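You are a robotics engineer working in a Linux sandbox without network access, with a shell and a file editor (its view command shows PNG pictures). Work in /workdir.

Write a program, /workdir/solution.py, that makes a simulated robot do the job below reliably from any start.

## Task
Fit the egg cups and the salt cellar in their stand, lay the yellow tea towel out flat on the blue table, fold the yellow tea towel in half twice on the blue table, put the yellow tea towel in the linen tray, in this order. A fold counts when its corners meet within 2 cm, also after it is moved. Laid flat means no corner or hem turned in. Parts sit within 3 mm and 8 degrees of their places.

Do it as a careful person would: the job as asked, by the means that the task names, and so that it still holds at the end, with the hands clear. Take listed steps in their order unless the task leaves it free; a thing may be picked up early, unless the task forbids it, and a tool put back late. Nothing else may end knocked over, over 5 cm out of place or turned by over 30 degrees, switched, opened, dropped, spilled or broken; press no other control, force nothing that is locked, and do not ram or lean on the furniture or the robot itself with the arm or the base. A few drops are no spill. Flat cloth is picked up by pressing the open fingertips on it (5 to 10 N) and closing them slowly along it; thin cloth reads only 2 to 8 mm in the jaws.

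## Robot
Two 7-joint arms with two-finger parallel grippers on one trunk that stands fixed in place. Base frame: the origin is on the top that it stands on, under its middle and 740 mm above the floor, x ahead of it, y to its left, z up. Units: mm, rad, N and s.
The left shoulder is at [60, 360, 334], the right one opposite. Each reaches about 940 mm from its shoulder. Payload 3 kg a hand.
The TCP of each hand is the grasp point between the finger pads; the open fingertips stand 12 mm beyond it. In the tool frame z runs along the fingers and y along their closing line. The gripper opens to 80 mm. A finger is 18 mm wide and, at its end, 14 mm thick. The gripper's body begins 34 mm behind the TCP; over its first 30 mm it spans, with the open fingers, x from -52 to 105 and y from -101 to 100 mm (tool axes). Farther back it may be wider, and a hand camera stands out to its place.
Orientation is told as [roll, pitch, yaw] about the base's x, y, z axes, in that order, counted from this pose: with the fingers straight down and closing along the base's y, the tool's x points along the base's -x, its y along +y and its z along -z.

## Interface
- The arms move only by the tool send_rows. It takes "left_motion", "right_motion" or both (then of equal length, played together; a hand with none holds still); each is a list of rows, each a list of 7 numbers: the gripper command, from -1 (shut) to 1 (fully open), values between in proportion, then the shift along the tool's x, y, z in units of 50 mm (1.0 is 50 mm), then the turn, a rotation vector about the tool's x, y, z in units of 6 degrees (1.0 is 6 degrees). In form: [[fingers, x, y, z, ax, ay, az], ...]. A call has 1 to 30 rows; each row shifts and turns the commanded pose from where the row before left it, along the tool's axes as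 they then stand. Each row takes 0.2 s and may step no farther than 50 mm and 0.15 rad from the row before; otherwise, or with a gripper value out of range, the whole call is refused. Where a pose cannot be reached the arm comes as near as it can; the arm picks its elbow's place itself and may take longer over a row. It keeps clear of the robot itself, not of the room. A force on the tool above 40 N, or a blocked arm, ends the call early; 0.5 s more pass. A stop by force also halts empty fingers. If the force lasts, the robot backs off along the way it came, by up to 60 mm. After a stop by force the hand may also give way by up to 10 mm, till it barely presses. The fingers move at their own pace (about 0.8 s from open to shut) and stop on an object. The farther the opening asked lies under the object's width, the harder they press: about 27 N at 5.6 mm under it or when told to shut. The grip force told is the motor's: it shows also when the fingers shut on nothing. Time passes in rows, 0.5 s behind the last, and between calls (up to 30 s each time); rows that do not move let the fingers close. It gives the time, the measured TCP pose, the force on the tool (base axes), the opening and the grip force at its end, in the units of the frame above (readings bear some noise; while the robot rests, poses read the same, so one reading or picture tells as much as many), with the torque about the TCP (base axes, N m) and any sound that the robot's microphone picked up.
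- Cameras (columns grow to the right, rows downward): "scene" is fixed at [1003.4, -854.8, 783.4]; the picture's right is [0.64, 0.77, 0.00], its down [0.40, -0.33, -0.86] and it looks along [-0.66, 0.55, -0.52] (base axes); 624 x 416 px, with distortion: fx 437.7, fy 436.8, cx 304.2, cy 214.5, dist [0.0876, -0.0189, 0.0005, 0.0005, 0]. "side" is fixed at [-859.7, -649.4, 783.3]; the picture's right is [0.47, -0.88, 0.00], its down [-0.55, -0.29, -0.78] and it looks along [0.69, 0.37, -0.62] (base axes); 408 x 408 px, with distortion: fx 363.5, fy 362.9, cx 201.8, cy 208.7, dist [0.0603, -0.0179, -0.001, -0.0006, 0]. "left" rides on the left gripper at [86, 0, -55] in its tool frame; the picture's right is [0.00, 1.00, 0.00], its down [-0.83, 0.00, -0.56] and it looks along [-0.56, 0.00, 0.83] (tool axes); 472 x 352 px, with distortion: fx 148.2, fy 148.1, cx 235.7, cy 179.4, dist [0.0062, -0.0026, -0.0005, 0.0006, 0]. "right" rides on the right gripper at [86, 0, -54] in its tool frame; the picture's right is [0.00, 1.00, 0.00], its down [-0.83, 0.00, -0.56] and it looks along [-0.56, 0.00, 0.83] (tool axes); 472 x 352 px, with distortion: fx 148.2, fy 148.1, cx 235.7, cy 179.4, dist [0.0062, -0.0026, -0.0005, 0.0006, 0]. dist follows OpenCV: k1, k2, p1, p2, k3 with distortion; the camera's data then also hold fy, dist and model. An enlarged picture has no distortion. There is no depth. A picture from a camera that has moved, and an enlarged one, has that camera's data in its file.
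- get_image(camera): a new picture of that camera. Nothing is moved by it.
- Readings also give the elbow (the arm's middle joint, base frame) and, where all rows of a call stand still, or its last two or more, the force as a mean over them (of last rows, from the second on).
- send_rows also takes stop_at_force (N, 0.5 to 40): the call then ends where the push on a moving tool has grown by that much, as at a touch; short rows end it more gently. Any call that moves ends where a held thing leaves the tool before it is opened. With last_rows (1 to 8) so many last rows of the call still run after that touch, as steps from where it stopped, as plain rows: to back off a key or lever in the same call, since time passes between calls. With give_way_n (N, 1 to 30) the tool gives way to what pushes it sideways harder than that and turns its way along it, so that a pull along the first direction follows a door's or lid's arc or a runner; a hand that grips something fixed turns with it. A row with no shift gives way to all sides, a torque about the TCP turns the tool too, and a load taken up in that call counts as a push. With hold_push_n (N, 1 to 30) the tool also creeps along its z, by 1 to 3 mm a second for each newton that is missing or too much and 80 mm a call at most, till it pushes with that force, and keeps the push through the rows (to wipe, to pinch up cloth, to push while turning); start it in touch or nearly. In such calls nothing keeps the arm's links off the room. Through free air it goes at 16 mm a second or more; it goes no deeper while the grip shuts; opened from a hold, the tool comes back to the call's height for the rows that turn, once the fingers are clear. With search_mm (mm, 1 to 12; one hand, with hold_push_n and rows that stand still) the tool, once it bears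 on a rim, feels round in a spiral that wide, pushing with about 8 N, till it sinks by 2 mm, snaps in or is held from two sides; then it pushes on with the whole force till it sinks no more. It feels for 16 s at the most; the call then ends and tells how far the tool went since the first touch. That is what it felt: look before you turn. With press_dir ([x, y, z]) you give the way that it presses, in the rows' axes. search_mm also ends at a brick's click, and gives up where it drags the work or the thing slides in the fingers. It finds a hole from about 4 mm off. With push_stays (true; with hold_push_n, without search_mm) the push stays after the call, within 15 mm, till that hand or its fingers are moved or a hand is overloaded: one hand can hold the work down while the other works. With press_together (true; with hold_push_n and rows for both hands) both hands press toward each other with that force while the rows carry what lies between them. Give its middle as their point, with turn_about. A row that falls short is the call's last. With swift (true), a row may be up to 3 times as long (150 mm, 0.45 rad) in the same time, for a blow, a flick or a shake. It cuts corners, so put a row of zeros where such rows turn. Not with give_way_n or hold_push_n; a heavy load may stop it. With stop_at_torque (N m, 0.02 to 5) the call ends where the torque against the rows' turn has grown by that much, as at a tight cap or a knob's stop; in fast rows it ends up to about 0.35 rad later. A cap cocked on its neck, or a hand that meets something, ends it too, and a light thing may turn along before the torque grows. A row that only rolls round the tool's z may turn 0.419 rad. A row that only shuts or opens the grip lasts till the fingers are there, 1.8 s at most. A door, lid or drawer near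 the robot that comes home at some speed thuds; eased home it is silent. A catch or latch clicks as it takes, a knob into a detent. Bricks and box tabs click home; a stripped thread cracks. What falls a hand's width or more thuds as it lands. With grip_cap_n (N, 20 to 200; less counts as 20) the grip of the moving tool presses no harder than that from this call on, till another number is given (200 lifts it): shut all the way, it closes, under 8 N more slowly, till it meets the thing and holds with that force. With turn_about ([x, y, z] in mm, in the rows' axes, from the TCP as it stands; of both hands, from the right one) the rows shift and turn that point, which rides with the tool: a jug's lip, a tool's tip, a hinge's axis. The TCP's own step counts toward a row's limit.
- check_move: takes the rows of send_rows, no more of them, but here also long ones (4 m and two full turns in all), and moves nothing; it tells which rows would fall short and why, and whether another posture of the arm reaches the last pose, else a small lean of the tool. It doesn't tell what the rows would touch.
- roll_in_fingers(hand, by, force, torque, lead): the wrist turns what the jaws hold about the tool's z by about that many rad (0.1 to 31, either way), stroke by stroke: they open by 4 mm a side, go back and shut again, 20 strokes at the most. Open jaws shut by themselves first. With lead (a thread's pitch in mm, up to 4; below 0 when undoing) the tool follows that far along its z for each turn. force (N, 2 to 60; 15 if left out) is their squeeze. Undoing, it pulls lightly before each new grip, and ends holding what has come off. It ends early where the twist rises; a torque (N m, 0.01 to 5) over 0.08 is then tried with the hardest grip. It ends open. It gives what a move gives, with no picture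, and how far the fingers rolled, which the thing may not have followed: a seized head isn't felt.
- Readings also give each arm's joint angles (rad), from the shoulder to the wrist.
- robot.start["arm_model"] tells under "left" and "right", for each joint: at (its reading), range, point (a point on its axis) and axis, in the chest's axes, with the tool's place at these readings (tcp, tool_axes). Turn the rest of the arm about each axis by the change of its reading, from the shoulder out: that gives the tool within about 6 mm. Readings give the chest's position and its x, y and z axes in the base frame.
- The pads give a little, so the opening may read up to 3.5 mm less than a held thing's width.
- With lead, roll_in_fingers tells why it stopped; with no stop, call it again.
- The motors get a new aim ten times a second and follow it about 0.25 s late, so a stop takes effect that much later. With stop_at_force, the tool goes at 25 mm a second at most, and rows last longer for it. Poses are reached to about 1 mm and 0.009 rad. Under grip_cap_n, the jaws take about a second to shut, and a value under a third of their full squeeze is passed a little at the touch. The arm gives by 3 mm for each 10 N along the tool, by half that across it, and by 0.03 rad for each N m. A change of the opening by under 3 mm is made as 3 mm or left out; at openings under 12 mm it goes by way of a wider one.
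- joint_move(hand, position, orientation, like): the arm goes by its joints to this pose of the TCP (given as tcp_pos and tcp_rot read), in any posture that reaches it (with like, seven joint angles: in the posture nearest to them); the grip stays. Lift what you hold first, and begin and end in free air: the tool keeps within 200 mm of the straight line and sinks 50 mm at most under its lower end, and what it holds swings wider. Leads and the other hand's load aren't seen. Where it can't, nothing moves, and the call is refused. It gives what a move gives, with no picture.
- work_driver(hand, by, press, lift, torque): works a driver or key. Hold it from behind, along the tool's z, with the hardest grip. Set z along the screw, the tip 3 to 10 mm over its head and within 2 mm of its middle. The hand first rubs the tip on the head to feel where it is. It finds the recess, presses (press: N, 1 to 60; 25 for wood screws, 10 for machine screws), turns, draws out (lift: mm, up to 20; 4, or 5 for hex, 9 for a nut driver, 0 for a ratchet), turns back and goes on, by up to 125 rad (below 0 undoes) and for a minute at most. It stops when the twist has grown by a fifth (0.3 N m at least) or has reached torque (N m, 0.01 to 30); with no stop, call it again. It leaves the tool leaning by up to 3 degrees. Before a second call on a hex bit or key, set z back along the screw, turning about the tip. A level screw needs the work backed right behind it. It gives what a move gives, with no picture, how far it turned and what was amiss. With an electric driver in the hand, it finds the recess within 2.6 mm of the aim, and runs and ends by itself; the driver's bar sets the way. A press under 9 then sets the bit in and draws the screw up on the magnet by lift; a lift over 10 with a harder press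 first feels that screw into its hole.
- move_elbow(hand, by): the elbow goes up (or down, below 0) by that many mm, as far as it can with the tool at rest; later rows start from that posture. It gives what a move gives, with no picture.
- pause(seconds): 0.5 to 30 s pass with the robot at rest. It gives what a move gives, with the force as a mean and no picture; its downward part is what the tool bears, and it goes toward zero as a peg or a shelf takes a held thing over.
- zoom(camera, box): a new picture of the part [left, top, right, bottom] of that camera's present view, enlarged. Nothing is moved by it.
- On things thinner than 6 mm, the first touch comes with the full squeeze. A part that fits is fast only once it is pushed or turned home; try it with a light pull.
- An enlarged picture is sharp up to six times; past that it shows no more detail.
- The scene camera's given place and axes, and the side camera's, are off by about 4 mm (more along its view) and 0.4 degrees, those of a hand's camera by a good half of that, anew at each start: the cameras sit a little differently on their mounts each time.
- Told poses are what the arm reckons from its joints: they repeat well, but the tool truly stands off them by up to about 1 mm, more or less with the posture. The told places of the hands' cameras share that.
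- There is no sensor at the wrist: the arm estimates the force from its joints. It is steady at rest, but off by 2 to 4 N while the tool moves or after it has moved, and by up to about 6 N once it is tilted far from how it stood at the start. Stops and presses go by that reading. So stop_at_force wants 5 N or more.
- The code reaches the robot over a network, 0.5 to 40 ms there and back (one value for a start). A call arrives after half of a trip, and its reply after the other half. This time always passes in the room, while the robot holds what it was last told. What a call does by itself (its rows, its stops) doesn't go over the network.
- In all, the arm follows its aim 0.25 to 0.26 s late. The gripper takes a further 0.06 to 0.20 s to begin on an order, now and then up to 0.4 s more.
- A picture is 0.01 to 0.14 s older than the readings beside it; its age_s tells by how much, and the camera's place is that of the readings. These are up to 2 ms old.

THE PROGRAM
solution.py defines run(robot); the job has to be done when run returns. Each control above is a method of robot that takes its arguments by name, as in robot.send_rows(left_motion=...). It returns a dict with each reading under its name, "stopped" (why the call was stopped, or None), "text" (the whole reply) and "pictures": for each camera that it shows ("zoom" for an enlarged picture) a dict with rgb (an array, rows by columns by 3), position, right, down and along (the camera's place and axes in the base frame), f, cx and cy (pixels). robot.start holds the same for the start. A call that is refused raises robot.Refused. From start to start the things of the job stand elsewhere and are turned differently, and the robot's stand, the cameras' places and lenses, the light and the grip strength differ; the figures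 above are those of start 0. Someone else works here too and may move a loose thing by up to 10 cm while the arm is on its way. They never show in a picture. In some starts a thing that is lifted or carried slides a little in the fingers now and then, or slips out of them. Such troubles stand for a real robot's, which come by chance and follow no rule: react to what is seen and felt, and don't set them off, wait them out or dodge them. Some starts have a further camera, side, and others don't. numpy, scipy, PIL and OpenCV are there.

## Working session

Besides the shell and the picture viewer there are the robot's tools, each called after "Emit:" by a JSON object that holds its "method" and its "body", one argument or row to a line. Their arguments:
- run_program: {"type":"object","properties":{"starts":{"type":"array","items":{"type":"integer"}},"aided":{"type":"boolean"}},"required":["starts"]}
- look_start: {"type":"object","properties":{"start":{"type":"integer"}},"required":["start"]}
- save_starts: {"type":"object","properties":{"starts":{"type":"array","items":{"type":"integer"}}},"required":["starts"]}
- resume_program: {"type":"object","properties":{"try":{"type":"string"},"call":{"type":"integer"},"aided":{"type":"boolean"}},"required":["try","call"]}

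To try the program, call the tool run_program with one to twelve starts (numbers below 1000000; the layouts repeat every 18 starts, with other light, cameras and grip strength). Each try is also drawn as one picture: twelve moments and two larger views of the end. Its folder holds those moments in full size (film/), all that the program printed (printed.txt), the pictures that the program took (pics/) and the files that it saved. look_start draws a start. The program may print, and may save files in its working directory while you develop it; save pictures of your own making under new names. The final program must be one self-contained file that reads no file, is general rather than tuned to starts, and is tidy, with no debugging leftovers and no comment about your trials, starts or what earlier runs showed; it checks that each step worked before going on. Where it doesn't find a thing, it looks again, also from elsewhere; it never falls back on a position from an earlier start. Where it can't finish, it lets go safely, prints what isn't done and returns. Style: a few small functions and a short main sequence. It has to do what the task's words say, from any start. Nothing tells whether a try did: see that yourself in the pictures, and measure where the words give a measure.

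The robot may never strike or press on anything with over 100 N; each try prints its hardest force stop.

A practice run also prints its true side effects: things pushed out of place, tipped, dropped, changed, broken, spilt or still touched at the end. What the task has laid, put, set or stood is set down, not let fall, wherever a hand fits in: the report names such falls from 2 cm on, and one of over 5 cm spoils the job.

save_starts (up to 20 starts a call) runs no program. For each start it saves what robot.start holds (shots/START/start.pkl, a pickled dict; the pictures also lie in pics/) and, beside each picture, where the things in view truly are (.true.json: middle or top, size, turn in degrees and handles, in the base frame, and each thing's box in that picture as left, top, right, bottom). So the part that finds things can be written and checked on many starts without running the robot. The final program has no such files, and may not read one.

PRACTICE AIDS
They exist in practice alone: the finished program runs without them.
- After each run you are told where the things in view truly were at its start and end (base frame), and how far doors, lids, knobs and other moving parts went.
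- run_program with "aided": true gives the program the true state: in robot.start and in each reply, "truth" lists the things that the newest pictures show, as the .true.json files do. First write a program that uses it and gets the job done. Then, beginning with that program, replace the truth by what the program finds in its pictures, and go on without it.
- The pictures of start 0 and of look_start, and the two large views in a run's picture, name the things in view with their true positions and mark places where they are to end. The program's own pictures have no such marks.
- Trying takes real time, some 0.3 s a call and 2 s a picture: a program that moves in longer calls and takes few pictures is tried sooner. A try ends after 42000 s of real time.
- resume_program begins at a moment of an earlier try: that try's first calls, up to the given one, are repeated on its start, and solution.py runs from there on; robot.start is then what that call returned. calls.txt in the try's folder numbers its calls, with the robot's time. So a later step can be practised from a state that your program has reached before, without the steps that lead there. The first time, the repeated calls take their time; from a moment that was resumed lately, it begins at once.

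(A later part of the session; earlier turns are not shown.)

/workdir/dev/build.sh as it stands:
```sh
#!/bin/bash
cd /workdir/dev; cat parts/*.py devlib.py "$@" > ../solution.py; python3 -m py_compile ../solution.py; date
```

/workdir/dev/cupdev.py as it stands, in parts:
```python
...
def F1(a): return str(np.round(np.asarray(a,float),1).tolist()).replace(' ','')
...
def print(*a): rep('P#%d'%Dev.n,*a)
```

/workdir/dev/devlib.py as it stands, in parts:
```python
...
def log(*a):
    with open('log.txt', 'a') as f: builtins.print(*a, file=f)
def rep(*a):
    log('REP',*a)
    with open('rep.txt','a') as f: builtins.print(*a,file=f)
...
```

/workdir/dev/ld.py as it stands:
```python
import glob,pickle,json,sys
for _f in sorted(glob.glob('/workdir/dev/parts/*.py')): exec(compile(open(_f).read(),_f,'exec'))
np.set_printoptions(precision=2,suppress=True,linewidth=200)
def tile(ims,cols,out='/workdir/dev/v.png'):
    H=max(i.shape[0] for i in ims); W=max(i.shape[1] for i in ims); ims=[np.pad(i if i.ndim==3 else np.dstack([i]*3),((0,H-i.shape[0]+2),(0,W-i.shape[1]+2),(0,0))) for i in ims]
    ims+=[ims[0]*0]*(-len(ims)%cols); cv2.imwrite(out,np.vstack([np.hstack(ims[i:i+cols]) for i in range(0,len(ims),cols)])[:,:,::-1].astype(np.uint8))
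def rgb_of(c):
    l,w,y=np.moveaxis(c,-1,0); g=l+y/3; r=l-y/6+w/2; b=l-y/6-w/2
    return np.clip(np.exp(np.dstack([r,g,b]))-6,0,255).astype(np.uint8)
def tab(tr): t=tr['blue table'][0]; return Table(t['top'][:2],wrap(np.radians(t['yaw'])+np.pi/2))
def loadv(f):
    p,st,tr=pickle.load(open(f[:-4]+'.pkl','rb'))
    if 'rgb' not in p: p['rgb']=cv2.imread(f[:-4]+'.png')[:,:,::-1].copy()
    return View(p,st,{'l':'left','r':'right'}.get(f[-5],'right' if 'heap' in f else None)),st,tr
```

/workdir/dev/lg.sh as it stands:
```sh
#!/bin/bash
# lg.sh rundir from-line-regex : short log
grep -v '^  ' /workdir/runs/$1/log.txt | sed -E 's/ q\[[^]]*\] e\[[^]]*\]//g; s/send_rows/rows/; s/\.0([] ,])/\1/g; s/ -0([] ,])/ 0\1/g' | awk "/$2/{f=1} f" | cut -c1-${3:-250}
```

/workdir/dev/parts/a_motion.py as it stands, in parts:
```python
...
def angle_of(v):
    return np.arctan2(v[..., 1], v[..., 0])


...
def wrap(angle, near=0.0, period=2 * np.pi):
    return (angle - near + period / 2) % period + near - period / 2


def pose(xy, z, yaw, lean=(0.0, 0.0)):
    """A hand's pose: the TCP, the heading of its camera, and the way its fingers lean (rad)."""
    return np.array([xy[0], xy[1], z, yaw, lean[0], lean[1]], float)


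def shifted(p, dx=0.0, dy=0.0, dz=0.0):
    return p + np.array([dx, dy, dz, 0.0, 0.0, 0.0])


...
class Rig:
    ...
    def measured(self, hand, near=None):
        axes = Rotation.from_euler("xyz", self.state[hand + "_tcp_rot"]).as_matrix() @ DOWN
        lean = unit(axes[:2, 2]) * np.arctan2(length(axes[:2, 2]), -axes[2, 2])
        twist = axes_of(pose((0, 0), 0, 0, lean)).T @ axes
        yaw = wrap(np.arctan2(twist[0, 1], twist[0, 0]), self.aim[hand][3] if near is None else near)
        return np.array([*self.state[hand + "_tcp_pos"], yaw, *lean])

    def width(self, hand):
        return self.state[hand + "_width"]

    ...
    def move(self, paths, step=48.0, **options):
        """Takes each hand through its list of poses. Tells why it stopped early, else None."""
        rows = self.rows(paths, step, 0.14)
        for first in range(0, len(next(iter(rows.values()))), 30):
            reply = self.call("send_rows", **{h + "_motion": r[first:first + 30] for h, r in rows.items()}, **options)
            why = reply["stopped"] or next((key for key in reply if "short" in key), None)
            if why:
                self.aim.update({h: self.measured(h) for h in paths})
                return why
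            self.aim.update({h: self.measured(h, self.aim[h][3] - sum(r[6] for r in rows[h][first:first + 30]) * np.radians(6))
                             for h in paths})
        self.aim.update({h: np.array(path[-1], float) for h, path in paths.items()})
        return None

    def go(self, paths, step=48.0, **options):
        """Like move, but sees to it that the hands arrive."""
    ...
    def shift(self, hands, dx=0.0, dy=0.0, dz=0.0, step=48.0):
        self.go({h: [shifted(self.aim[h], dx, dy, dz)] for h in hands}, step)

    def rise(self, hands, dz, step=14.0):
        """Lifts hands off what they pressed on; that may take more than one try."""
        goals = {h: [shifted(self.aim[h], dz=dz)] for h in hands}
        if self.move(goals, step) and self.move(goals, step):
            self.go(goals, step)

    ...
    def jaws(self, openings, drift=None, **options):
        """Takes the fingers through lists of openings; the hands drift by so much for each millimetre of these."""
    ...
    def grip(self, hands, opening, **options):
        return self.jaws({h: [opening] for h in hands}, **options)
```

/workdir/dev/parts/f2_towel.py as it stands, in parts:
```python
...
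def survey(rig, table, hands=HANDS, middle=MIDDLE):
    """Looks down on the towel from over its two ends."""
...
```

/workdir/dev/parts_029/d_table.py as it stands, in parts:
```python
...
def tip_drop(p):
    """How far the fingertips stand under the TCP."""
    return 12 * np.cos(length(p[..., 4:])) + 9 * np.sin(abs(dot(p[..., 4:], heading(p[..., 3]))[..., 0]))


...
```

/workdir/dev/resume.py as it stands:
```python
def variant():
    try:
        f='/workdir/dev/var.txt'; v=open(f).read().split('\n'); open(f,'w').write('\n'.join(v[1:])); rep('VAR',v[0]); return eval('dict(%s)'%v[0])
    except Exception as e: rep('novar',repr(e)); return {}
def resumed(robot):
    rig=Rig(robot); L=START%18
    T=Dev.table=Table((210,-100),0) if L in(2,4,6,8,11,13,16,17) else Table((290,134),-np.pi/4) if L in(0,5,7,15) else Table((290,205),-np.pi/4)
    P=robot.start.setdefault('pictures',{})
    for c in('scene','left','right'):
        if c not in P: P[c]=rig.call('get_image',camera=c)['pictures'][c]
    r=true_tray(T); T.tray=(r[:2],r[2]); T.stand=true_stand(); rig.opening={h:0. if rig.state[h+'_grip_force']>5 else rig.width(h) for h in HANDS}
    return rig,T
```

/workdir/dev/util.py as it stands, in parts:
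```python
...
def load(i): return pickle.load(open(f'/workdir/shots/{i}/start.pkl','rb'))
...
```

View /workdir/dev/v.png

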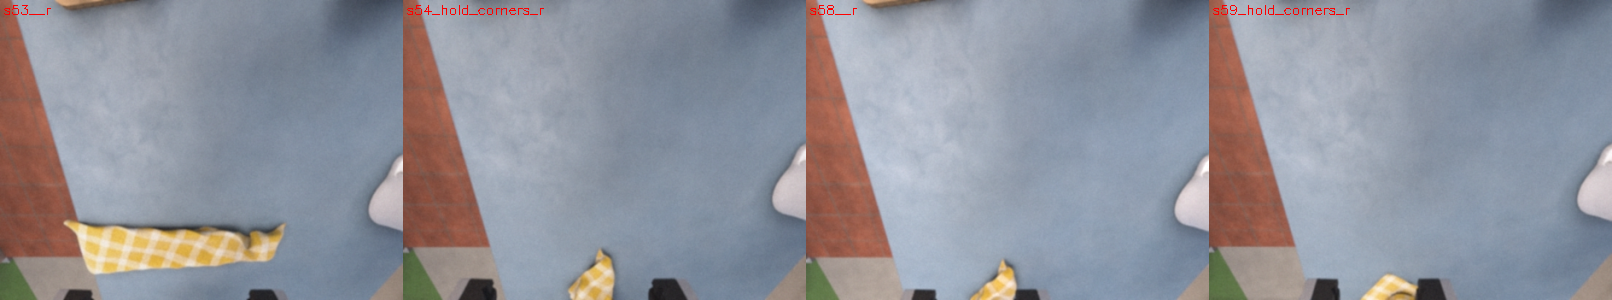

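```bash
cd /workdir/runs; for s in 126 130 137 139 142 143; do echo == $s; grep -B1 -E "^#.*passed its limit" 046_start$s/log.txt | grep '^#' | sed -E 's/ q\[[^]]*\] e\[[^]]*\]//g; s/send_rows //; s/\.[0-9]([] ,])/\1/g; s/the force on the tool passed its limit at/LIM/; s/ \(the read.*//; s/stopped in //; s/ -0([] ,])/ 0\1/g' | cut -c1-170; done | head -75
```

```text
== 126
#305 t 510 l [24 325 15 -90 0 0] F[0,0,0] w29.4/0 r [24 -125 15 90 0 0] F[0,-1,0] w30.4/0 
#306 t 512 l [30 326 14 -90 0 0] F[1,1,1] w29.4/0 r [29 -125 12 89 0 0] F[0,2,0] w30.4/0 row 9 (right hand): LIM 40 N
== 130
#229 t 349 l [24 332 20 -89 0 29] F[1,4,-1] w29.9/0 r [25 -134 21 90 0 -34] F[-1,-2,-3] w29.9/0 
#230 t 351 l [24 335 15 -89 0 29] F[2,1,-1] w29.9/0 r [26 -137 17 90 0 -34] F[0,-2,-1] w29.9/0 row 5 (right hand): LIM 53 N
#353 t 573 l [132 213 16 -18 0 0] F[2,2,0] w43.7/0 
#354 t 579 l [132 213 13 -18 0 0] F[-1,3,8] w2.3/6 row 14 (left hand): LIM 47 N
#364 t 597 l [24 336 19 -90 0 29] F[1,3,2] w30.2/0 r [24 -136 17 89 0 -34] F[0,-2,-3] w29.6/0 
#365 t 599 l [36 337 16 -90 0 29] F[1,2,3] w30.2/0 r [38 -137 16 89 0 -34] F[-5,3,21] w29.4/0 row 8 (left hand): LIM 59 N
#399 t 650 l [59 344 17 -91 1 23] F[0,1,2] w49.7/0 r [52 -138 19 89 0 -27] F[-2,-3,-3] w49.9/0 
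#400 t 653 l [58 344 17 -91 1 23] F[0,3,0] w28.1/0 r [52 -140 17 89 1 -27] F[0,-1,-2] w28.1/0 row 10 (right hand): LIM 68 N
#401 t 653 l [58 344 16 -91 1 23] F[1,1,6] w28.1/0 r [52 -140 16 89 1 -28] F[-2,2,16] w28.1/0 row 1 (right hand): LIM 40 N
#402 t 655 l [58 345 16 -91 1 23] F[-2,1,4] w28.1/0 r [53 -141 17 89 1 -27] F[1,-2,-3] w28.1/0 row 5 (right hand): LIM 56 N
#412 t 667 l [58 342 18 -91 2 23] F[0,2,0] w52.0/0 r [47 -135 17 88 0 -28] F[0,-1,-3] w52.0/0 
#413 t 669 l [59 343 15 -91 1 23] F[-1,2,8] w39.8/0 r [47 -135 17 88 1 -27] F[0,-1,-4] w40.0/0 row 8 (right hand): LIM 49 N
#414 t 670 l [60 344 16 -91 2 23] F[0,3,1] w39.8/0 r [47 -136 17 88 1 -27] F[1,-2,-3] w40.0/0 row 3 (right hand): LIM 50 N
#415 t 671 l [60 344 17 -91 2 23] F[0,2,0] w39.8/0 r [47 -136 16 88 0 -27] F[0,-2,-2] w40.0/0 row 3 (right hand): LIM 48 N
#426 t 684 l [58 339 16 -91 2 22] F[0,3,7] w53.8/0 r [44 -129 17 88 0 -28] F[1,-1,-2] w54.1/0 
#427 t 686 l [58 339 15 -91 2 22] F[0,1,2] w43.7/0 r [43 -130 16 88 0 -27] F[1,-1,-2] w45.2/0 row 7 (right hand): LIM 52 N
#428 t 687 l [59 339 16 -91 2 22] F[1,2,2] w42.4/0 r [43 -130 17 88 0 -27] F[1,-1,-1] w42.4/0 row 4 (right hand): LIM 58 N
#429 t 688 l [59 339 15 -91 2 22] F[1,1,0] w42.4/0 r [43 -130 16 88 0 -27] F[0,-1,-2] w42.4/0 row 1 (right hand): LIM 40 N
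#440 t 700 l [53 332 18 -91 2 22] F[0,2,1] w55.9/0 r [41 -127 17 88 0 -28] F[0,-3,-2] w55.9/0 
#441 t 702 l [53 334 15 -91 2 22] F[0,2,0] w47.8/0 r [41 -127 17 88 0 -27] F[0,-1,-4] w47.8/0 row 7 (right hand): LIM 53 N
#442 t 703 l [54 334 15 -91 1 22] F[2,3,-1] w47.8/0 r [42 -128 16 88 0 -27] F[0,1,-2] w47.8/0 row 3 (right hand): LIM 58 N
#443 t 704 l [54 334 15 -91 1 22] F[3,2,-1] w47.8/0 r [42 -128 16 88 0 -27] F[3,0,-1] w48.1/0 row 1 (right hand): LIM 46 N
== 137
#205 t 318 l [229 401 100 -141 0 0] F[1,0,0] w50.0/0 
#206 t 319 l [230 400 45 -141 0 0] F[-1,1,5] w50.0/0 row 3 (left hand): LIM 74 N
== 139
#261 t 396 l [125 201 17 -12 0 0] F[1,-1,1] w44.4/0 
#262 t 398 l [126 200 14 -12 0 0] F[0,-1,0] w30.3/0 row 6 (left hand): LIM 51 N
#272 t 417 l [130 201 15 -10 0 -0] F[-1,1,-1] w44.1/0 
#273 t 420 l [130 201 14 -10 0 -0] F[0,1,0] w27.3/0 row 9 (left hand): LIM 54 N
#274 t 428 l [130 200 14 -10 0 0] F[-1,1,2] w2.7/4 
#275 t 429 l [130 200 14 -10 0 0] F[-1,0,2] w2.7/4 row 1 (left hand): LIM 51 N
== 142
#202 t 309 l [313 390 14 -71 0 0] F[0,-1,0] w50.2/0 
#203 t 313 l [312 390 12 -71 0 0] F[1,-2,0] w2.9/5 row 15 (left hand): LIM 40 N
#228 t 355 l [25 340 16 -90 0 30] F[1,0,0] w29.7/0 r [23 -141 16 89 0 -34] F[-1,-1,-1] w29.9/0 
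#229 t 357 l [29 341 15 -90 0 30] F[0,0,0] w29.7/0 r [28 -141 15 89 0 -34] F[0,-2,-1] w29.9/0 row 7 (right hand): LIM 73 N
#252 t 385 l [357 416 100 -117 0 0] F[0,0,0] w49.5/0 
#253 t 387 l [357 415 42 -117 0 0] F[2,-2,0] w49.5/0 row 3 (left hand): LIM 40 N
== 143
#292 t 468 l [79 356 15 -90 2 23] F[1,1,2] w50.0/0 r [70 -113 15 89 1 -16] F[0,1,2] w49.6/0 
#293 t 475 l [79 356 16 -91 2 23] F[1,1,1] w24.5/0 r [70 -113 15 88 1 -16] F[0,2,0] w24.7/0 row 11 (right hand): LIM 54 N
#294 t 476 l [79 356 15 -91 2 23] F[0,0,2] w24.5/0 r [70 -112 15 89 1 -16] F[-1,1,7] w24.7/0 row 3 (left hand): LIM 53 N
#295 t 478 l [80 355 15 -90 2 22] F[-1,2,28] w19.4/0 r [70 -112 15 88 1 -16] F[-2,-1,12] w20.6/0 row 6 (left hand): LIM 67 N
#346 t 565 l [168 42 254 -6 0 0] F[0,1,-1] w21.9/0 r [392 24 204 89 -15 0] F[-2,1,1] w2.7/36 
#347 t 568 r [343 25 22 90 -15 0] F[-2,0,5] w2.7/36 row 9 (right hand): LIM 66 N
```

```bash
cd /workdir/dev; python3 tv.py 5 2.0 046:130:237-294,372-394 046:126:312-385 046:143:244-311
```

```text
20
```

View /workdir/dev/v.png

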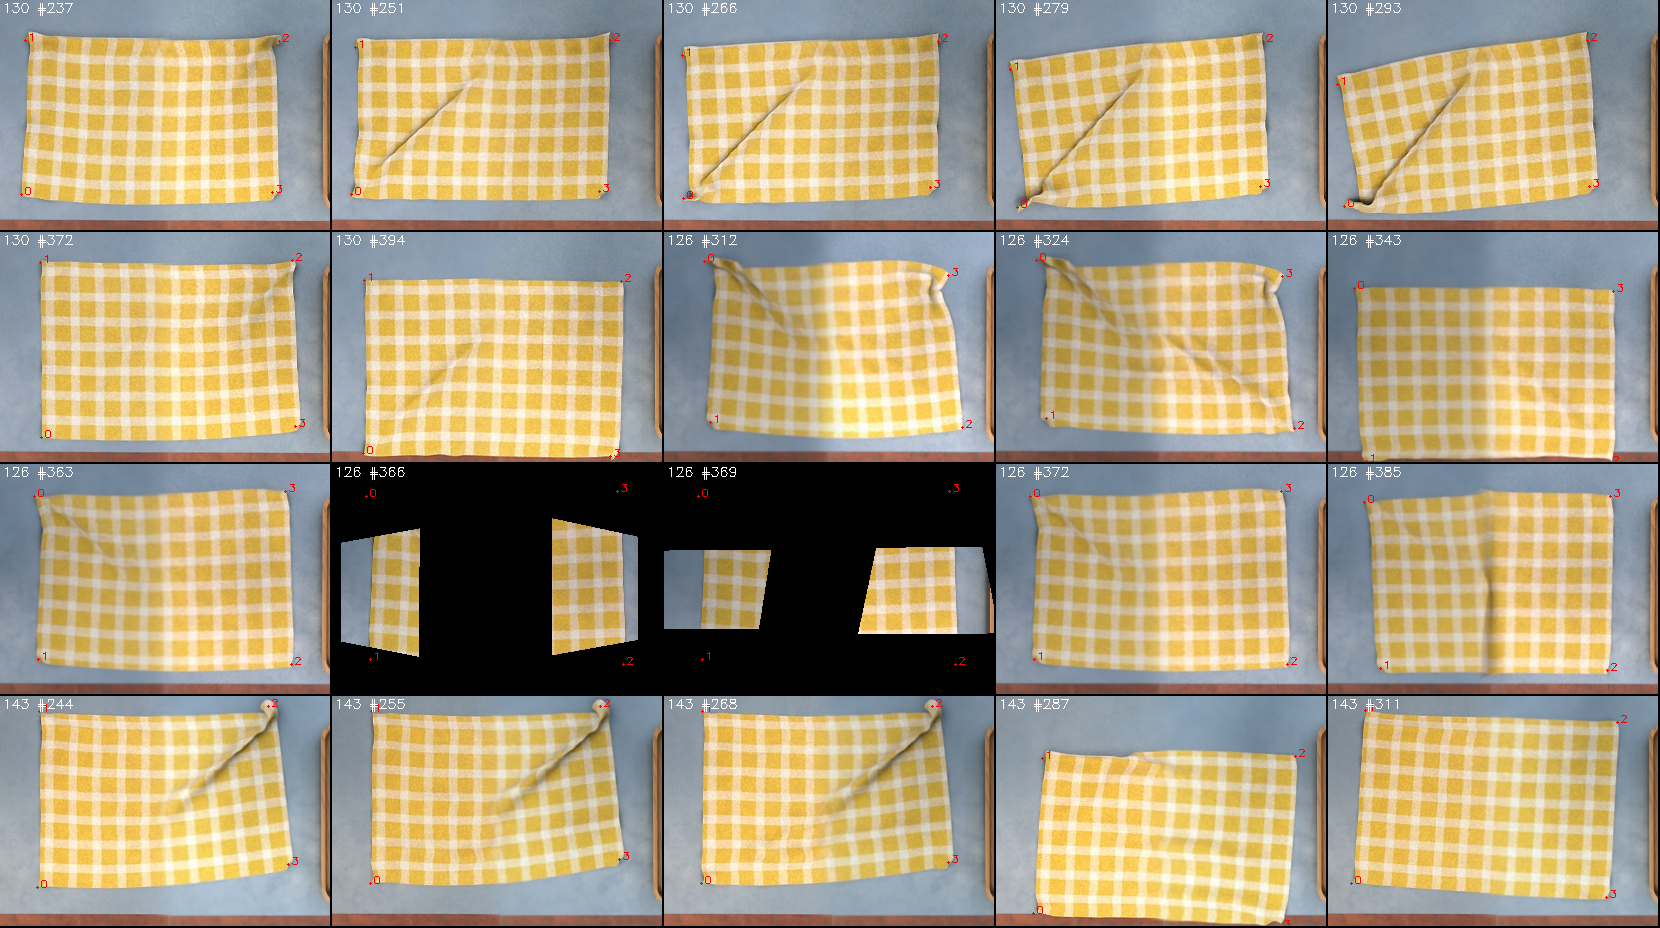

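```bash
cd /workdir/runs; for s in 126 130 139 143 142 137 129; do grep -B3 -E "^REP pinch " 046_start$s/log.txt | grep -E '^#|^REP pinch' | sed -E 's/ q\[[^]]*\] e\[[^]]*\]//g; s/send_rows t [0-9.]* //; s/the force on the tool passed its limit at/LIM/; s/ \(the read.*//; s/stopped in //; s/ -0\.[0-9]/ 0/g' | python3 -c "
import sys,re
L=[l.strip() for l in sys.stdin]
for i,l in enumerate(L):
    if l.startswith('REP pinch') and i>=2 and ('0.0' in l or '0.7' in l or '0.8' in l or '0.9' in l or 'middle' in l): print($s,l[10:],'|',L[i-2][:175])
"; done; grep -h 'REP pinch' 046*/log.txt | awk '{for(i=4;i<=NF;i++){v=substr($i,2)+0; n[$3]++; if(v<1) m[$3]++}} END{for(k in n) print k,n[k],m[k]}'; grep -h 'pinch' 029*/rep.txt | awk '$1=="pinch"{for(i=3;i<=NF;i++){v=substr($i,2)+0; n[$2]++; if(v<1) m[$2]++}} END{for(k in n) print "029",k,n[k],m[k]}'
```

```text
126 pinch_tip l0.0 | #285 l [122.8 204.9 14.2 -12.4 0.2 0.2] F[-1,0,5] w1.8/1.2
126 pinch_corners l2.1 r0.0 | #317 l [303.8 365.6 13.8 -91.1 -1.2 0] F[1,0,5] w2.1/36.0 r [293.6 -120.3 14.2 88.8 -1.4 0.0] F[1,2,4] w0.0/28.4
126 pinch_middle l0.0 r2.9 | #377 l [4.4 107.8 14.1 0 0 0.0] F[2,1,5] w0.0/27.9 r [323.8 108.6 14.0 180.1 0 0.2] F[-1,-1,6] w2.9/9.4
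130 pinch_tip r0.8 | #210 r [160.7 27.3 40.4 4.2 0.1 0] F[-1,-2,-3] w0.8/0.1 row 3 (right hand): the held thing left the tool; the commanded pose is now the
130 pinch_corners l0.0 r2.3 | #242 l [303.5 319.2 13.6 -90.0 -1.3 0] F[1,1,6] w0.0/30.6 r [302.4 -164.5 14.5 90.1 -1.1 0.5] F[1,0,5] w2.3/39.3
130 pinch_corners l0.8 r2.9 | #256 l [293.0 312.3 13.9 -88.5 -1.2 0] F[0,0,5] w1.3/2.0 r [305.1 -165.6 14.5 91.0 -1.7 0] F[1,-2,4] w2.9/10.8
130 pinch_corners l0.0 r3.1 | #271 l [287.8 304.6 13.9 -87.4 -1.7 0] F[-2,2,5] w0.0/30.4 r [311.2 -154.8 14.2 93.0 -1.3 0.0] F[0,-2,5] w3.6/11.5
130 pinch_corners l0.0 r2.6 | #284 l [287.2 297.2 14.1 -84.4 -1.2 0] F[0,2,6] w0.0/30.1 r [332.6 -154.4 14.8 95.6 -1.3 0] F[0,0,5] w6.2/10.9
130 pinch_tip l0.8 | #314 l [295.9 299.0 42.9 -119.4 0.3 0.2] F[1,2,0] w0.8/0.0 row 3 (left hand): the held thing left the tool; the commanded pose is now the
130 pinch_corners l0.0 r0.0 | #402 l [58.5 345.5 16.3 -91.0 1.5 23.2] F[-2,1,4] w28.1/0.5 r [53.2 -141.3 17.1 89.2 1.2 -27.9] F[1,-2,-3] w28.1/0.0 row 5 (right hand): LIM 56 N
130 pinch_corners l1.8 r0.0 | #415 l [60.3 344.0 17.5 -91.4 2.1 23.3] F[0,2,0] w39.8/0.0 r [47.3 -136.2 16.8 88.9 0.8 -27.9] F[0,-2,-2] w40.0/0.4 row 3 (right hand): LIM 48 N
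130 pinch_corners l1.8 r0.0 | #429 l [59.1 339.4 15.7 -91.7 2.1 22.2] F[1,1,0] w42.4/0.0 r [43.0 -130.8 16.6 88.6 0.7 -27.9] F[0,-1,-2] w42.4/0.1 row 1 (right hand): LIM 40 N
130 pinch_corners l0.0 r0.0 | #443 l [54.0 334.0 15.5 -91.6 1.9 22.1] F[3,2,-1] w47.8/0.1 r [42.1 -128.5 16.6 88.3 0.5 -27.8] F[3,0,-1] w48.1/0.1 row 1 (right hand): LIM 46 N
139 pinch_tip l0.0 | #263 l [126.3 201.3 13.9 -12.6 0.4 0] F[-2,3,11] w1.8/0.1
143 pinch_tip r0.0 | #217 r [129.2 30.8 14.0 6.1 0.3 0.1] F[-4,-3,21] w0.0/28.5
143 pinch_corners l0.7 r0.0 | #249 l [260.2 334.6 13.9 -86.2 -1.7 0] F[0,0,5] w0.9/0.8 r [291.3 -136.4 14.1 93.9 -1.4 0.0] F[0,3,5] w0.0/28.5
143 pinch_corners l0.0 r2.6 | #260 l [253.0 327.8 13.8 -86.2 -1.2 0] F[-3,2,6] w0.0/29.2 r [284.4 -130.7 13.8 93.6 -1.4 0.0] F[-1,3,5] w2.6/5.8
143 pinch_middle l2.9 r2.4 | #325 l [-4.6 99.5 13.9 -3.3 0 0.0] F[0,0,5] w3.1/5.7 r [316.0 80.7 14.2 176.6 0.0 0.0] F[1,1,5] w2.6/37.2
142 pinch_tip r0.9 | #218 r [145.8 29.7 14.1 8.3 0 0] F[0,-1,3] w1.1/0.3
fetch_towel 7 
pinch_corners 32 14
pinch_middle 4 1
pinch_tip 36 6
029 fetch_towel 8 
029 pinch_corners 40 3
029 pinch_middle 16 
029 pinch_tip 49 13
```

```bash
cd /workdir/dev; cat cv.py; for a in 130:237 130:372 130:394 126:343 126:363 143:244 143:311; do grep -E "^#${a#*:} s" ../runs/046_start${a%:*}/log.txt; done; diff <(sed -n '/^def pinch_corners/,/^def flatten/p' parts_029/f2_towel.py) <(sed -n '/^def pinch_corners/,/^def flatten/p' parts/f2_towel.py)
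```

```text
from ld import *
# cv.py cols run:start:regex ... : close views of the true corners in hand pictures
import re,util
ims=[]
for a in sys.argv[2:]:
    r,s,lo,hi=a.split(':')
    for f in sorted(glob.glob(f'/workdir/runs/{r}_start{s}/s*_[lr].png'),key=lambda f:int(re.findall(r'/s(\d+)_',f)[-1])):
        n=int(re.findall(r'/s(\d+)_',f)[-1])
        if not int(lo)<=n<=int(hi): continue
        v,st,tr=loadv(f)
        if 'yellow tea towel' not in tr: continue
        T=tab({t['name']:[t] for t in util.truth(int(s)%18)}); C=np.array(tr['yellow tea towel'][0]['own_corners']); c=T.of(C)
        if tr['yellow tea towel'][0]['lies_open']<.85: continue
        for k in np.argsort(c[:,0]):
            if (c[k,1]>c[:,1].mean())!=(f[-5]=='l'): continue
            g=lattice(c[k]+unit(c.mean(0)-c[k])*35-60,c[k]+unit(c.mean(0)-c[k])*35+60,.85); col,seen=v.sample(lifted(T.at(g),3.)); im=np.ascontiguousarray(rgb_of(col)); cv2.circle(im,tuple(((c[k]-g[0,0])/.85)[::-1].astype(int).tolist()),2,(255,0,0),-1)
            cv2.putText(im,f'{s}:{n} z{C[k,2]:.0f}',(2,12),0,.4,(0,0,0)); ims.append(im)
print(len(ims)); tile(ims,int(sys.argv[1]))
#237 s49_flatten_r
#372 s66_flatten_r
#394 s68_flatten_r
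#343 s62_flatten_r
#363 s64_flatten_r
#244 s54_flatten_r
#311 s62_flatten_r
4c4
<         ends = dict(zip(HANDS, patch.corners[[1, 2] if far else [0, 3]]))
---
>         ends = dict(zip(HANDS, patch.tips[[1, 2] if far else [0, 3]]))
```

```bash
cd /workdir/dev; python3 cv.py 12 046:130:48:49 046:130:65:68 046:126:57:58 046:126:63:64 046:143:53:54 046:143:61:62 046:130:69:72
```

```text
36
```

View /workdir/dev/v.png

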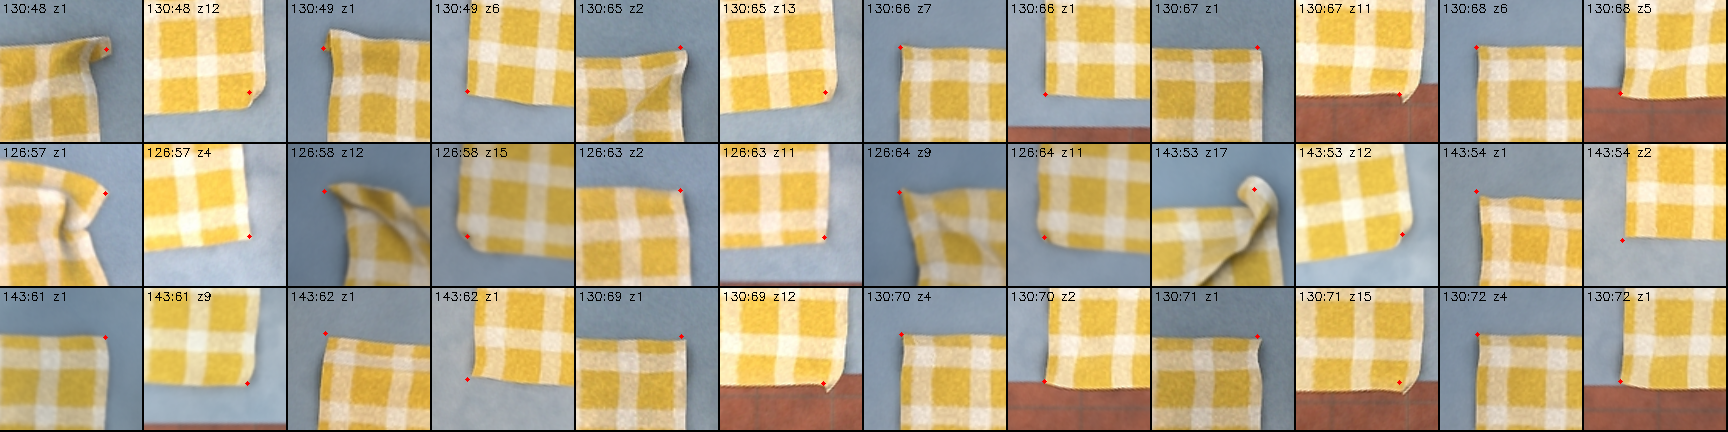

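```bash
cd /workdir/dev; ./lg.sh 046_start143 '#338' 210 | grep -vE '^>>' | sed -n 1,13p; grep -E '^#(33[89]|34[0-5]) ' ../runs/046_start143/log.txt | grep -oE 'q\[[^]]*\]' | tr '\n' ' '; echo; ./lg.sh 046_start137 '#180' 210 | grep -vE '^>>' | sed -n 1,10p;  grep -h -A1 '^REP pinch pinch_tip' ../runs/046*/log.txt | grep -v '^--' | sed 's/REP pinch pinch_tip//' | paste - - | tr '\n\t' '; '; python3 tv.py 6 2.4 046:126:180-234,250-300 046:139:165-280 046:142:166-235 046:137:164-202
```

```text
#338 joint_mov t 550.4 r [386.3 24.8 126.6 89.9 -45.8 -0.1] F[0,2,1] w22.4/0.1 
#339 rows t 551.9 r [417.5 25.1 52.8 90 -45.7 0.1] F[0,3,2] w80.1/0.2 
#340 rows t 554 r [365.2 25.4 -0.5 90 -45.7 0.1] F[-1,1,1] w80.1/0 
#341 rows t 556.1 r [365 25.2 42.6 90 -45.7 0.1] F[-1,0,1] w80.1/0.1 
#342 rows t 558.5 r [392.6 25.5 17.2 90.1 -46.1 0.1] F[-3,3,9] w2.7/37.6 
#343 rows t 561.4 l [168.6 42 206.5 -6.5 0 0.1] F[-1,2,1] w21.9/0 
#344 rows t 562.2 l [168.6 42 206.5 -6.6 0 0.1] F[-1,1,1] w21.9/0 
#345 rows t 562.9 l [168.6 42 206.5 -6.6 0 0.1] F[-1,2,1] w21.9/0.1 
REP FOLD2 [12,6,346,345,352,339] [[1,-176,-3],[-1,170,-3],[-1,176,-2],[1,-169,7]]
REP P#345 Beginning again with the towel, because a hand cannot get to its place
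#346 rows t 565.5 l [168.7 42.4 254.3 -6.6 0 0.1] F[0,1,-1] w21.9/0 r [392.3 24.3 204.6 89.9 -15.4 0.1] F[-2,1,1] w2.7/36.7 
#347 rows t 568 r [343.6 25.5 22.1 90 -15.4 0.3] F[-2,0,5] w2.7/36.9 stopped in row 9 (right hand): the force on the tool passed its limit at 66 N (the reading
REP !66 N  #347 drop_towel
q[0.37,0.94,0.01,1.16,0.27,1.8,-1.23] q[0.35,1.25,0.02,0.78,0.25,1.86,-1.23] q[0.4,1.1,-0.0,1.21,0.28,1.59,-1.28] q[0.39,1.01,0.0,1.26,0.28,1.62,-1.27] q[0.37,1.19,0.01,1.0,0.27,1.71,-1.26] q[0.79,0.12,0.13,2.27,-0.02,0.75,0.83] q[0.79,0.12,0.13,2.27,-0.02,0.75,0.83] q[0.79,0.12,0.13,2.27,-0.02,0.75,0.83] 
#180 rows t 276.4 r [207.7 70.3 15.4 104.8 -0.1 0.1] F[-1,1,-1] w49.3/0.1 
#181 rows t 285.5 r [209.2 70.5 13.2 104.9 -0.2 0.2] F[0,0,5] w2.4/3.3 
#182 rows t 286.6 r [208.3 70.6 50.6 104.8 -0.3 0.2] F[-1,0,-1] w2.1/2.2 
REP pinch pinch_tip r2.1
tip [214,50] err 15
#183 rows t 287.5 r [207.5 70.7 117.5 104.9 -0.2 -0.3] F[0,1,-1] w2.1/1.9 
#184 rows t 289.2 l [188.8 289.6 338 -90.3 0 0.1] F[-1,0,0] w2.8/3.1 r [187.9 -88.7 338.7 90.1 0.3 0.2] F[-1,1,0] w2.1/2.7 
#185 rows t 290.1 l [189 294.6 338.4 -90.2 0.1 0] F[0,0,0] w2.8/3 r [188.3 -94.2 338.4 90.1 0.2 0] F[0,0,0] w2.1/2.7 
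#186 rows t 294.7 l [188.4 392 338.4 -90.3 -3.3 0.9] F[3,0,0] w2.8/3.2 r [188 -191.4 339.1 89.8 -4.4 -0.8] F[0,1,0] w0.0/16.8 stopped in row 10 (right hand): the held thing left the tool; the commanded pose is 
REP P#186 Beginning again with the towel, because the towel slipped out of the fingers
 l3.1 tip [372,118] err 1; r2.9 tip [262,-16] err 2; l6.5 tip [326,374] err 12; r2.3 tip [150,-24] err 39; l3.1 tip [176,344] err 6; r3.4 tip [232,46] err 2; l0.0 tip [90,212] err 11; l2.6 tip [82,206] err 14; l2.3 tip [372,148] err 24; l11.5 tip [198,400] err 143; l2.9 tip [372,186] err 28; r2.6 tip [264,52] err 12; l2.9 tip [324,410] err 2; r0.8 tip [128,26] err 9; r2.9 tip [122,22] err 10; l0.8 tip [306,318] err 8; l2.6 tip [310,322] err 17; r2.9 tip [214,-42] err 11; l2.3 tip [100,224] err 9; l2.8 tip [372,186] err 18; r2.1 tip [214,50] err 15; l2.7 tip [372,126] err 19; r3.9 tip [152,86] err 16; l2.4 tip [316,266] err 8; r1.8 tip [262,-22] err 6; l0.0 tip [94,208] err 2; l2.7 tip [94,208] err 12; l3.1 tip [332,66] err 6; r2.6 tip [246,68] err 7; l2.9 tip [306,412] err 0; r0.9 tip [114,24] err 8; l3.1 tip [372,154] err 16; r2.7 tip [220,-28] err 1; l2.6 tip [330,392] err 21; r0.0 tip [96,28] err 6; r2.7 tip [92,30] err 9;23
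```

View /workdir/dev/v.png

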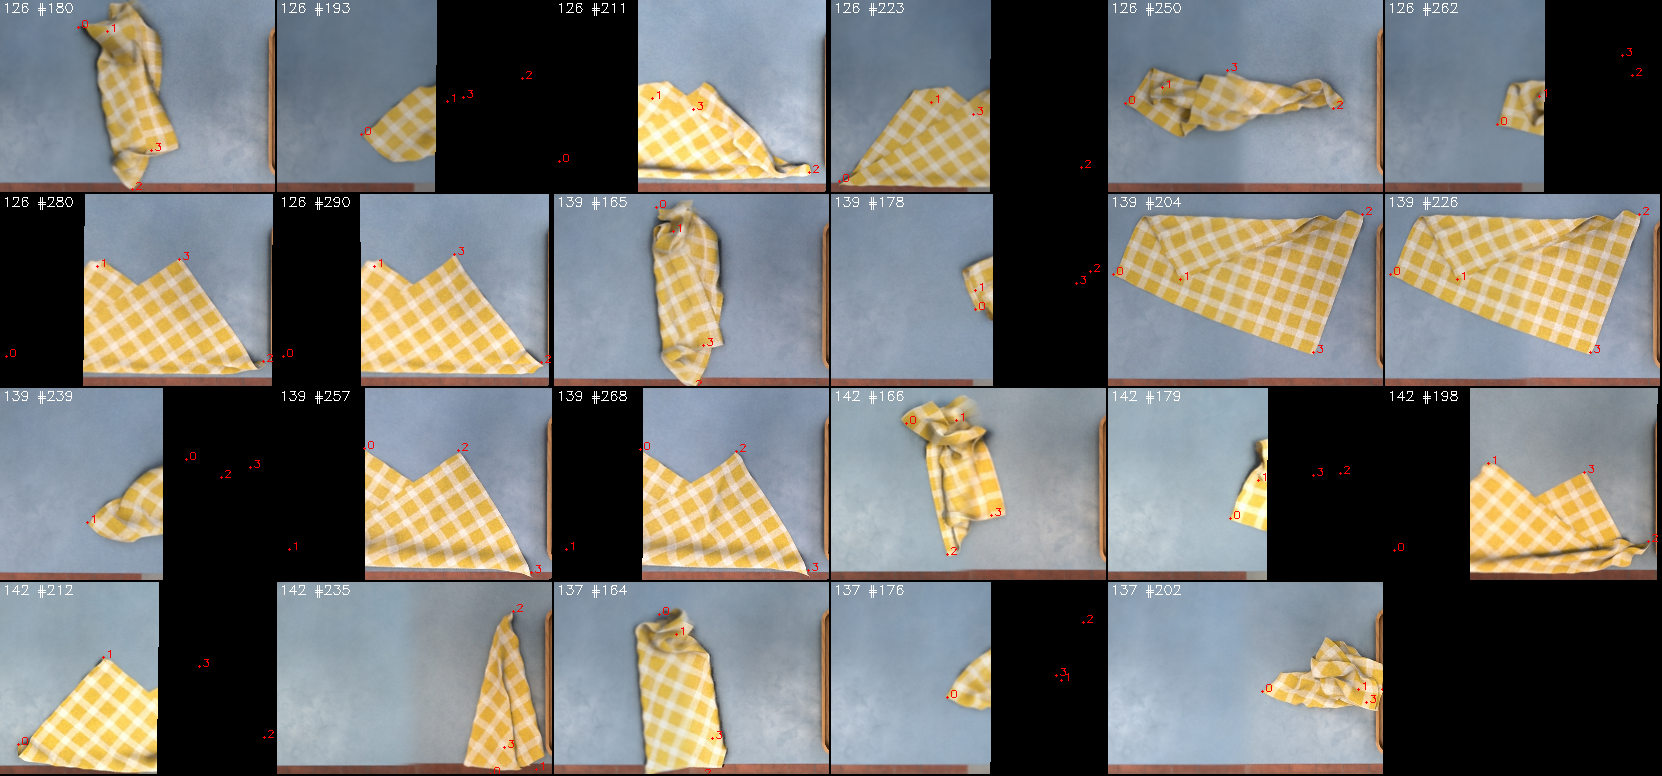

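```bash
cd /workdir/dev; cat > e31.py <<'E'
def press(rig, hands, force):
    free = {h: rig.force(h)[2] for h in hands}
    for i in range(14):
        missing = {h: force - rig.force(h)[2] + free[h] for h in hands}
        log('missing',missing)
        if max(missing.values()) < 1.0: break
        rig.move({h: [shifted(rig.aim[h], dz=-np.clip(0.3 * missing[h], -0.5, 1.2))] for h in hands})
    return i
def trial(rig,T,spots,opening,force,mode):
    poses={}
    for h,(pt,way) in spots.items():
        yaw=wrap(angle_of(way)+np.pi/2,rig.aim[h][3]-T.angle,np.pi); poses[h]=T.pose(h,np.array(pt,float),15,yaw); poses[h][2]=tip_drop(poses[h])+5; rig.opening[h]=opening
    rig.go({h:[shifted(p,dz=60)] for h,p in poses.items()}); rig.go({h:[shifted(p,dz=12)] for h,p in poses.items()},step=20.); rig.move({h:[p] for h,p in poses.items()},step=3.)
    n=press(rig,list(spots),force); z=[(round(rig.measured(h)[2],1),round(rig.aim[h][2],1),rig.force(h)[2]) for h in spots]
    W={'slow':[*np.linspace(opening,12,int(opening/4)-2),0,0],'fast':[0,0],'mid':[*np.linspace(opening,12,4)[1:],0,0],'early':[*np.linspace(opening,20,int(opening/4)-4),0,0]}[mode]
    why=rig.jaws(dict.fromkeys(poses,W)); a=[(rig.width(h),rig.state[h+'_grip_force'],rig.force(h)[2]) for h in spots]
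    rig.rise(poses,35); b=[(rig.width(h),rig.state[h+'_grip_force']) for h in spots]
    rig.move({h:[rig.aim[h]]*3 for h in spots},grip_cap_n=30.); c=[rig.state[h+'_grip_force'] for h in spots]; rig.move({h:[rig.aim[h]] for h in spots},grip_cap_n=200.)
    rep(mode,force,'n',n,F1(z),(why or '')[:60],F1(a),F1(b),F1(c))
    rig.shift(poses,dz=-22,step=12.); rig.grip(poses,opening); rig.shift(poses,dz=40)
@guarded
def run(robot):
    rig,T=resumed(robot); Y=np.array([0.,1.]); X=np.array([1.,0.])
    for k,(force,mode) in enumerate([(7,'slow'),(7,'fast'),(4,'slow'),(10,'slow'),(7,'mid'),(7,'early'),(4,'fast'),(10,'fast')]):
        x=60+(k%4)*75; dy=(200,130)[k//4]
        trial(rig,T,{'left':((x,100+dy),X if k<4 else X),'right':((x,100-dy),X)},50.,force,mode)
    survey(rig,T)
E
./build.sh cupdev.py clothdev.py resume.py e31.py
```

```text
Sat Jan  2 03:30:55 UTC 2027
```

Emit:
{"method": "resume_program", "body": {
  "try": "029_start115",
  "call": 309,
  "aided": true
}}

```text
start 115: the program ran to its end; ended at 699 s after 150 calls; force stops 1, the hardest at 50 N; side effects: none; picture: runs/047_start115/film.png
truly, at the start (base frame, mm): egg cup stand middle [238.0, -251.0, 8.0], turned -89.0 degrees; banded egg cup middle [-16.0, -155.0, 26.0], turned 48.0 degrees; banded egg cup middle [132.0, -134.0, 26.0], turned 50.0 degrees; banded egg cup middle [337.0, -92.0, 26.0], turned -60.0 degrees; banded egg cup middle [78.0, -209.0, 26.0], turned -65.0 degrees; blue salt cellar middle [414.0, -118.0, 35.0], turned 86.0 degrees; yellow tea towel middle [-417.0, -422.0, 23.0], its own corners [[-261.0, -449.0, 1.0], [-377.0, -443.0, 1.0], [-454.0, -329.0, 24.0], [-500.0, -543.0, 1.0]], 25% lying open; linen tray inside top [625.0,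 361.0, 5.0], turned -117.0 degrees
truly, at the end (base frame, mm): egg cup stand middle [241.0, -248.0, 8.0], turned -89.0 degrees; banded egg cup middle [279.0, -207.0, 34.0], turned 3.0 degrees; banded egg cup middle [202.0, -289.0, 34.0], turned 171.0 degrees; banded egg cup middle [281.0, -288.0, 34.0], turned -150.0 degrees; banded egg cup middle [199.0, -208.0, 34.0], turned -50.0 degrees; blue salt cellar middle [241.0, -248.0, 43.0], turned 116.0 degrees; yellow tea towel middle [487.0, 80.0, 5.0], its own corners [[457.0, -186.0, 1.0], [204.0, 25.0, 1.0], [549.0, 361.0, 10.0], [765.0, 126.0, 1.0]], 80% lying open; blue table top [290.0, 134.0, 0.0], turned -135.0 degrees; linen tray inside top [513.0, 547.0, 5.0], turned -138.0 degrees
```

```bash
cd /workdir/dev; cat ../runs/047_start115/rep.txt
```

```text
slow 7 n 7 [[14.0,11.4,5.7],[13.1,8.9,5.9]]  [[2.6,5.6,4.5],[2.6,5.7,5.2]] [[2.6,6.5],[2.6,5.1]] [5.7,5.1]
!50 N  #29 
fast 7 n 12 [[13.9,10.9,4.9],[13.0,9.6,12.4]]  [[2.3,9.5,6.1],[2.3,31.1,2.4]] [[2.3,10.1],[2.3,31.1]] [9.8,30.8]
slow 4 n 5 [[14.1,12.1,5.2],[13.3,12.9,1.2]]  [[2.3,30.2,4.2],[2.6,4.9,2.7]] [[2.0,31.4],[2.6,4.7]] [31.3,4.8]
slow 10 n 8 [[13.7,7.8,9.4],[13.0,9.1,25.2]]  [[4.3,10.1,9.3],[3.0,3.7,2.1]] [[3.0,6.0],[3.0,3.8]] [5.7,4.0]
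mid 7 n 6 [[14.0,12.2,8.0],[13.1,10.3,7.3]]  [[2.3,30.7,5.1],[2.3,31.7,6.0]] [[2.3,30.8],[2.3,31.4]] [31.6,30.7]
early 7 n 7 [[13.9,10.2,8.7],[12.8,9.7,7.4]]  [[2.3,10.3,7.2],[2.3,8.2,6.1]] [[2.3,10.1],[2.3,8.0]] [10.1,7.8]
fast 4 n 7 [[14.0,11.3,5.7],[12.9,11.1,5.3]]  [[2.6,8.1,4.8],[2.6,6.7,4.3]] [[2.6,7.6],[2.6,6.8]] [7.8,6.6]
fast 10 n 8 [[13.8,8.5,9.7],[12.6,7.9,9.6]]  [[4.6,6.5,8.5],[2.6,31.6,9.4]] [[2.6,30.7],[2.6,31.7]] [30.9,30.7]
sv #150 0.8 top 31 [438,329,482,319] A0.82 [497,297,472,298] mis31 tip21 err [14,20,25,15]
```

```bash
cd /workdir/dev; grep -E '^#' ../runs/047_start115/log.txt | sed -n '23,40p;59,72p' | sed -E 's/ q\[[^]]*\] e\[[^]]*\]//g; s/send_rows t [0-9.]* //' | awk '{printf "%s l z%s %s | r z%s %s %s\n",$1,$5,$9,$14,$18,$22}' | tr '\n' ';'; echo; grep '^missing' ../runs/047_start115/log.txt | sed -E "s/missing|np.float64|'left':|'right':|[(){} ]//g; s/(\.[0-9])[0-9]+/\1/g" | tr '\n' ' ' | cut -c1-700; python3 - <<'E'
import pickle
p,st,tr=pickle.load(open(__import__('glob').glob('/workdir/runs/047_start115/*.pkl')[0],'rb')); print({k:v for k,v in st.items() if 'text' in k})
E
```

```text
#23 l z16.7 F[3,-1,-2] | r z17.6 F[0,0,0] ;#24 l z15.7 F[3,-2,-2] | r z16.5 F[0,1,-1] ;#25 l z14.4 F[2,-2,-1] | r z15.5 F[0,1,0] ;#26 l z14.0 F[3,-1,1] | r z14.3 F[0,1,0] ;#27 l z13.7 F[2,-1,4] | r z13.6 F[0,1,0] ;#28 l z13.7 F[2,-1,5] | r z13.4 F[-1,0,2] ;#29 l z13.9 F[3,-2,1] | r z13.1 F[-2,-1,6] row;#30 l z13.8 F[2,-1,2] | r z13.3 F[0,0,2] ;#31 l z13.7 F[2,-1,4] | r z13.1 F[-1,-2,5] ;#32 l z13.7 F[2,-1,4] | r z13.0 F[-4,-4,14] ;#33 l z13.8 F[0,-1,8] | r z13.2 F[-2,-1,4] ;#34 l z14.0 F[3,-2,3] | r z13.2 F[-2,0,2] ;#35 l z13.9 F[2,-2,5] | r z13.0 F[0,-2,12] ;#36 l z13.9 F[1,-2,6] | r z13.2 F[0,1,2] ;#37 l z45.7 F[2,-1,-2] | r z44.4 F[-1,1,-1] ;#38 l z45.9 F[2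,-1,-2] | r z44.2 F[0,1,-1] ;#39 l z45.8 F[2,-1,-2] | r z44.3 F[0,1,-1] ;#40 l z25.7 F[2,0,3] | r z22.2 F[0,-1,-1] ;#59 l z29.7 F[1,-2,-1] | r z29.3 F[0,-1,-1] ;#60 l z18.0 F[2,-3,0] | r z16.8 F[-2,-1,-1] ;#61 l z16.8 F[2,-3,0] | r z15.8 F[-1,-2,-1] ;#62 l z15.5 F[1,-3,0] | r z14.7 F[-1,0,-2] ;#63 l z14.3 F[1,-3,0] | r z13.7 F[0,0,-2] ;#64 l z13.9 F[0,-3,3] | r z13.2 F[-2,0,3] ;#65 l z13.8 F[0,-2,5] | r z13.3 F[-2,-1,2] ;#66 l z13.8 F[0,-2,6] | r z13.2 F[-1,0,4] ;#67 l z13.8 F[1,-3,7] | r z13.0 F[-7,1,22] ;#68 l z13.7 F[0,-2,9] | r z13.0 F[-7,-3,25] ;#69 l z13.8 F[-1,-2,9] | r z13.3 F[1,1,2] ;#70 l z43.6 F[2,-2,-3] | r z44.2 F[-1,1,-1] ;#71 l z43.4 F[2,-2,-3] | r z43.9 F[-1,1,-1] ;#72 l z43.5 F[2,-2,-3] | r z43.9 F[-1,1,-1] ;
7.0,7.0 7.3,7.2 6.8,6.3 5.8,6.0 3.4,5.0 -0.9,3.1 0.1,4.6 0.8,-0.7 7.0,7.0 6.6,7.6 6.1,7.0 4.1,7.3 0.6,6.8 0.3,5.0 4.3,1.3 3.0,5.2 1.1,1.8 1.5,-7.6 -2.8,2.3 2.1,4.7 0.1,-5.6 4.0,4.0 4.2,3.3 4.0,3.2 2.8,3.0 1.7,0.1 -0.7,0.9 10.0,10.0 9.8,9.7 9.7,10.5 9.1,10.2 6.4,5.3 4.9,7.2 3.8,4.9 2.8,-13.5 0.0,-16.5 7.0,7.0 6.3,6.3 6.6,6.6 1.8,6.5 3.9,4.2 -2.7,2.4 -0.7,-1.0 7.0,7.0 7.0,6.9 7.3,7.1 6.6,7.2 2.5,6.3 2.9,2.6 1.3,1.6 -2.0,-3.3e-16 3.9,4.0 4.2,3.8 4.3,3.7 3.0,3.8 2.1,4.3 0.9,1.7 1.0,-1.3 -1.8,-1.1 10.0,10.0 9.8,10.5 9.9,10.1 9.3,10.2 5.7,10.1 4.1,7.1 2.2,4.9 2.0,2.5 0.3,0.6 
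{'text': '1.55 times; it has an f, cx and cy of its own'}
```

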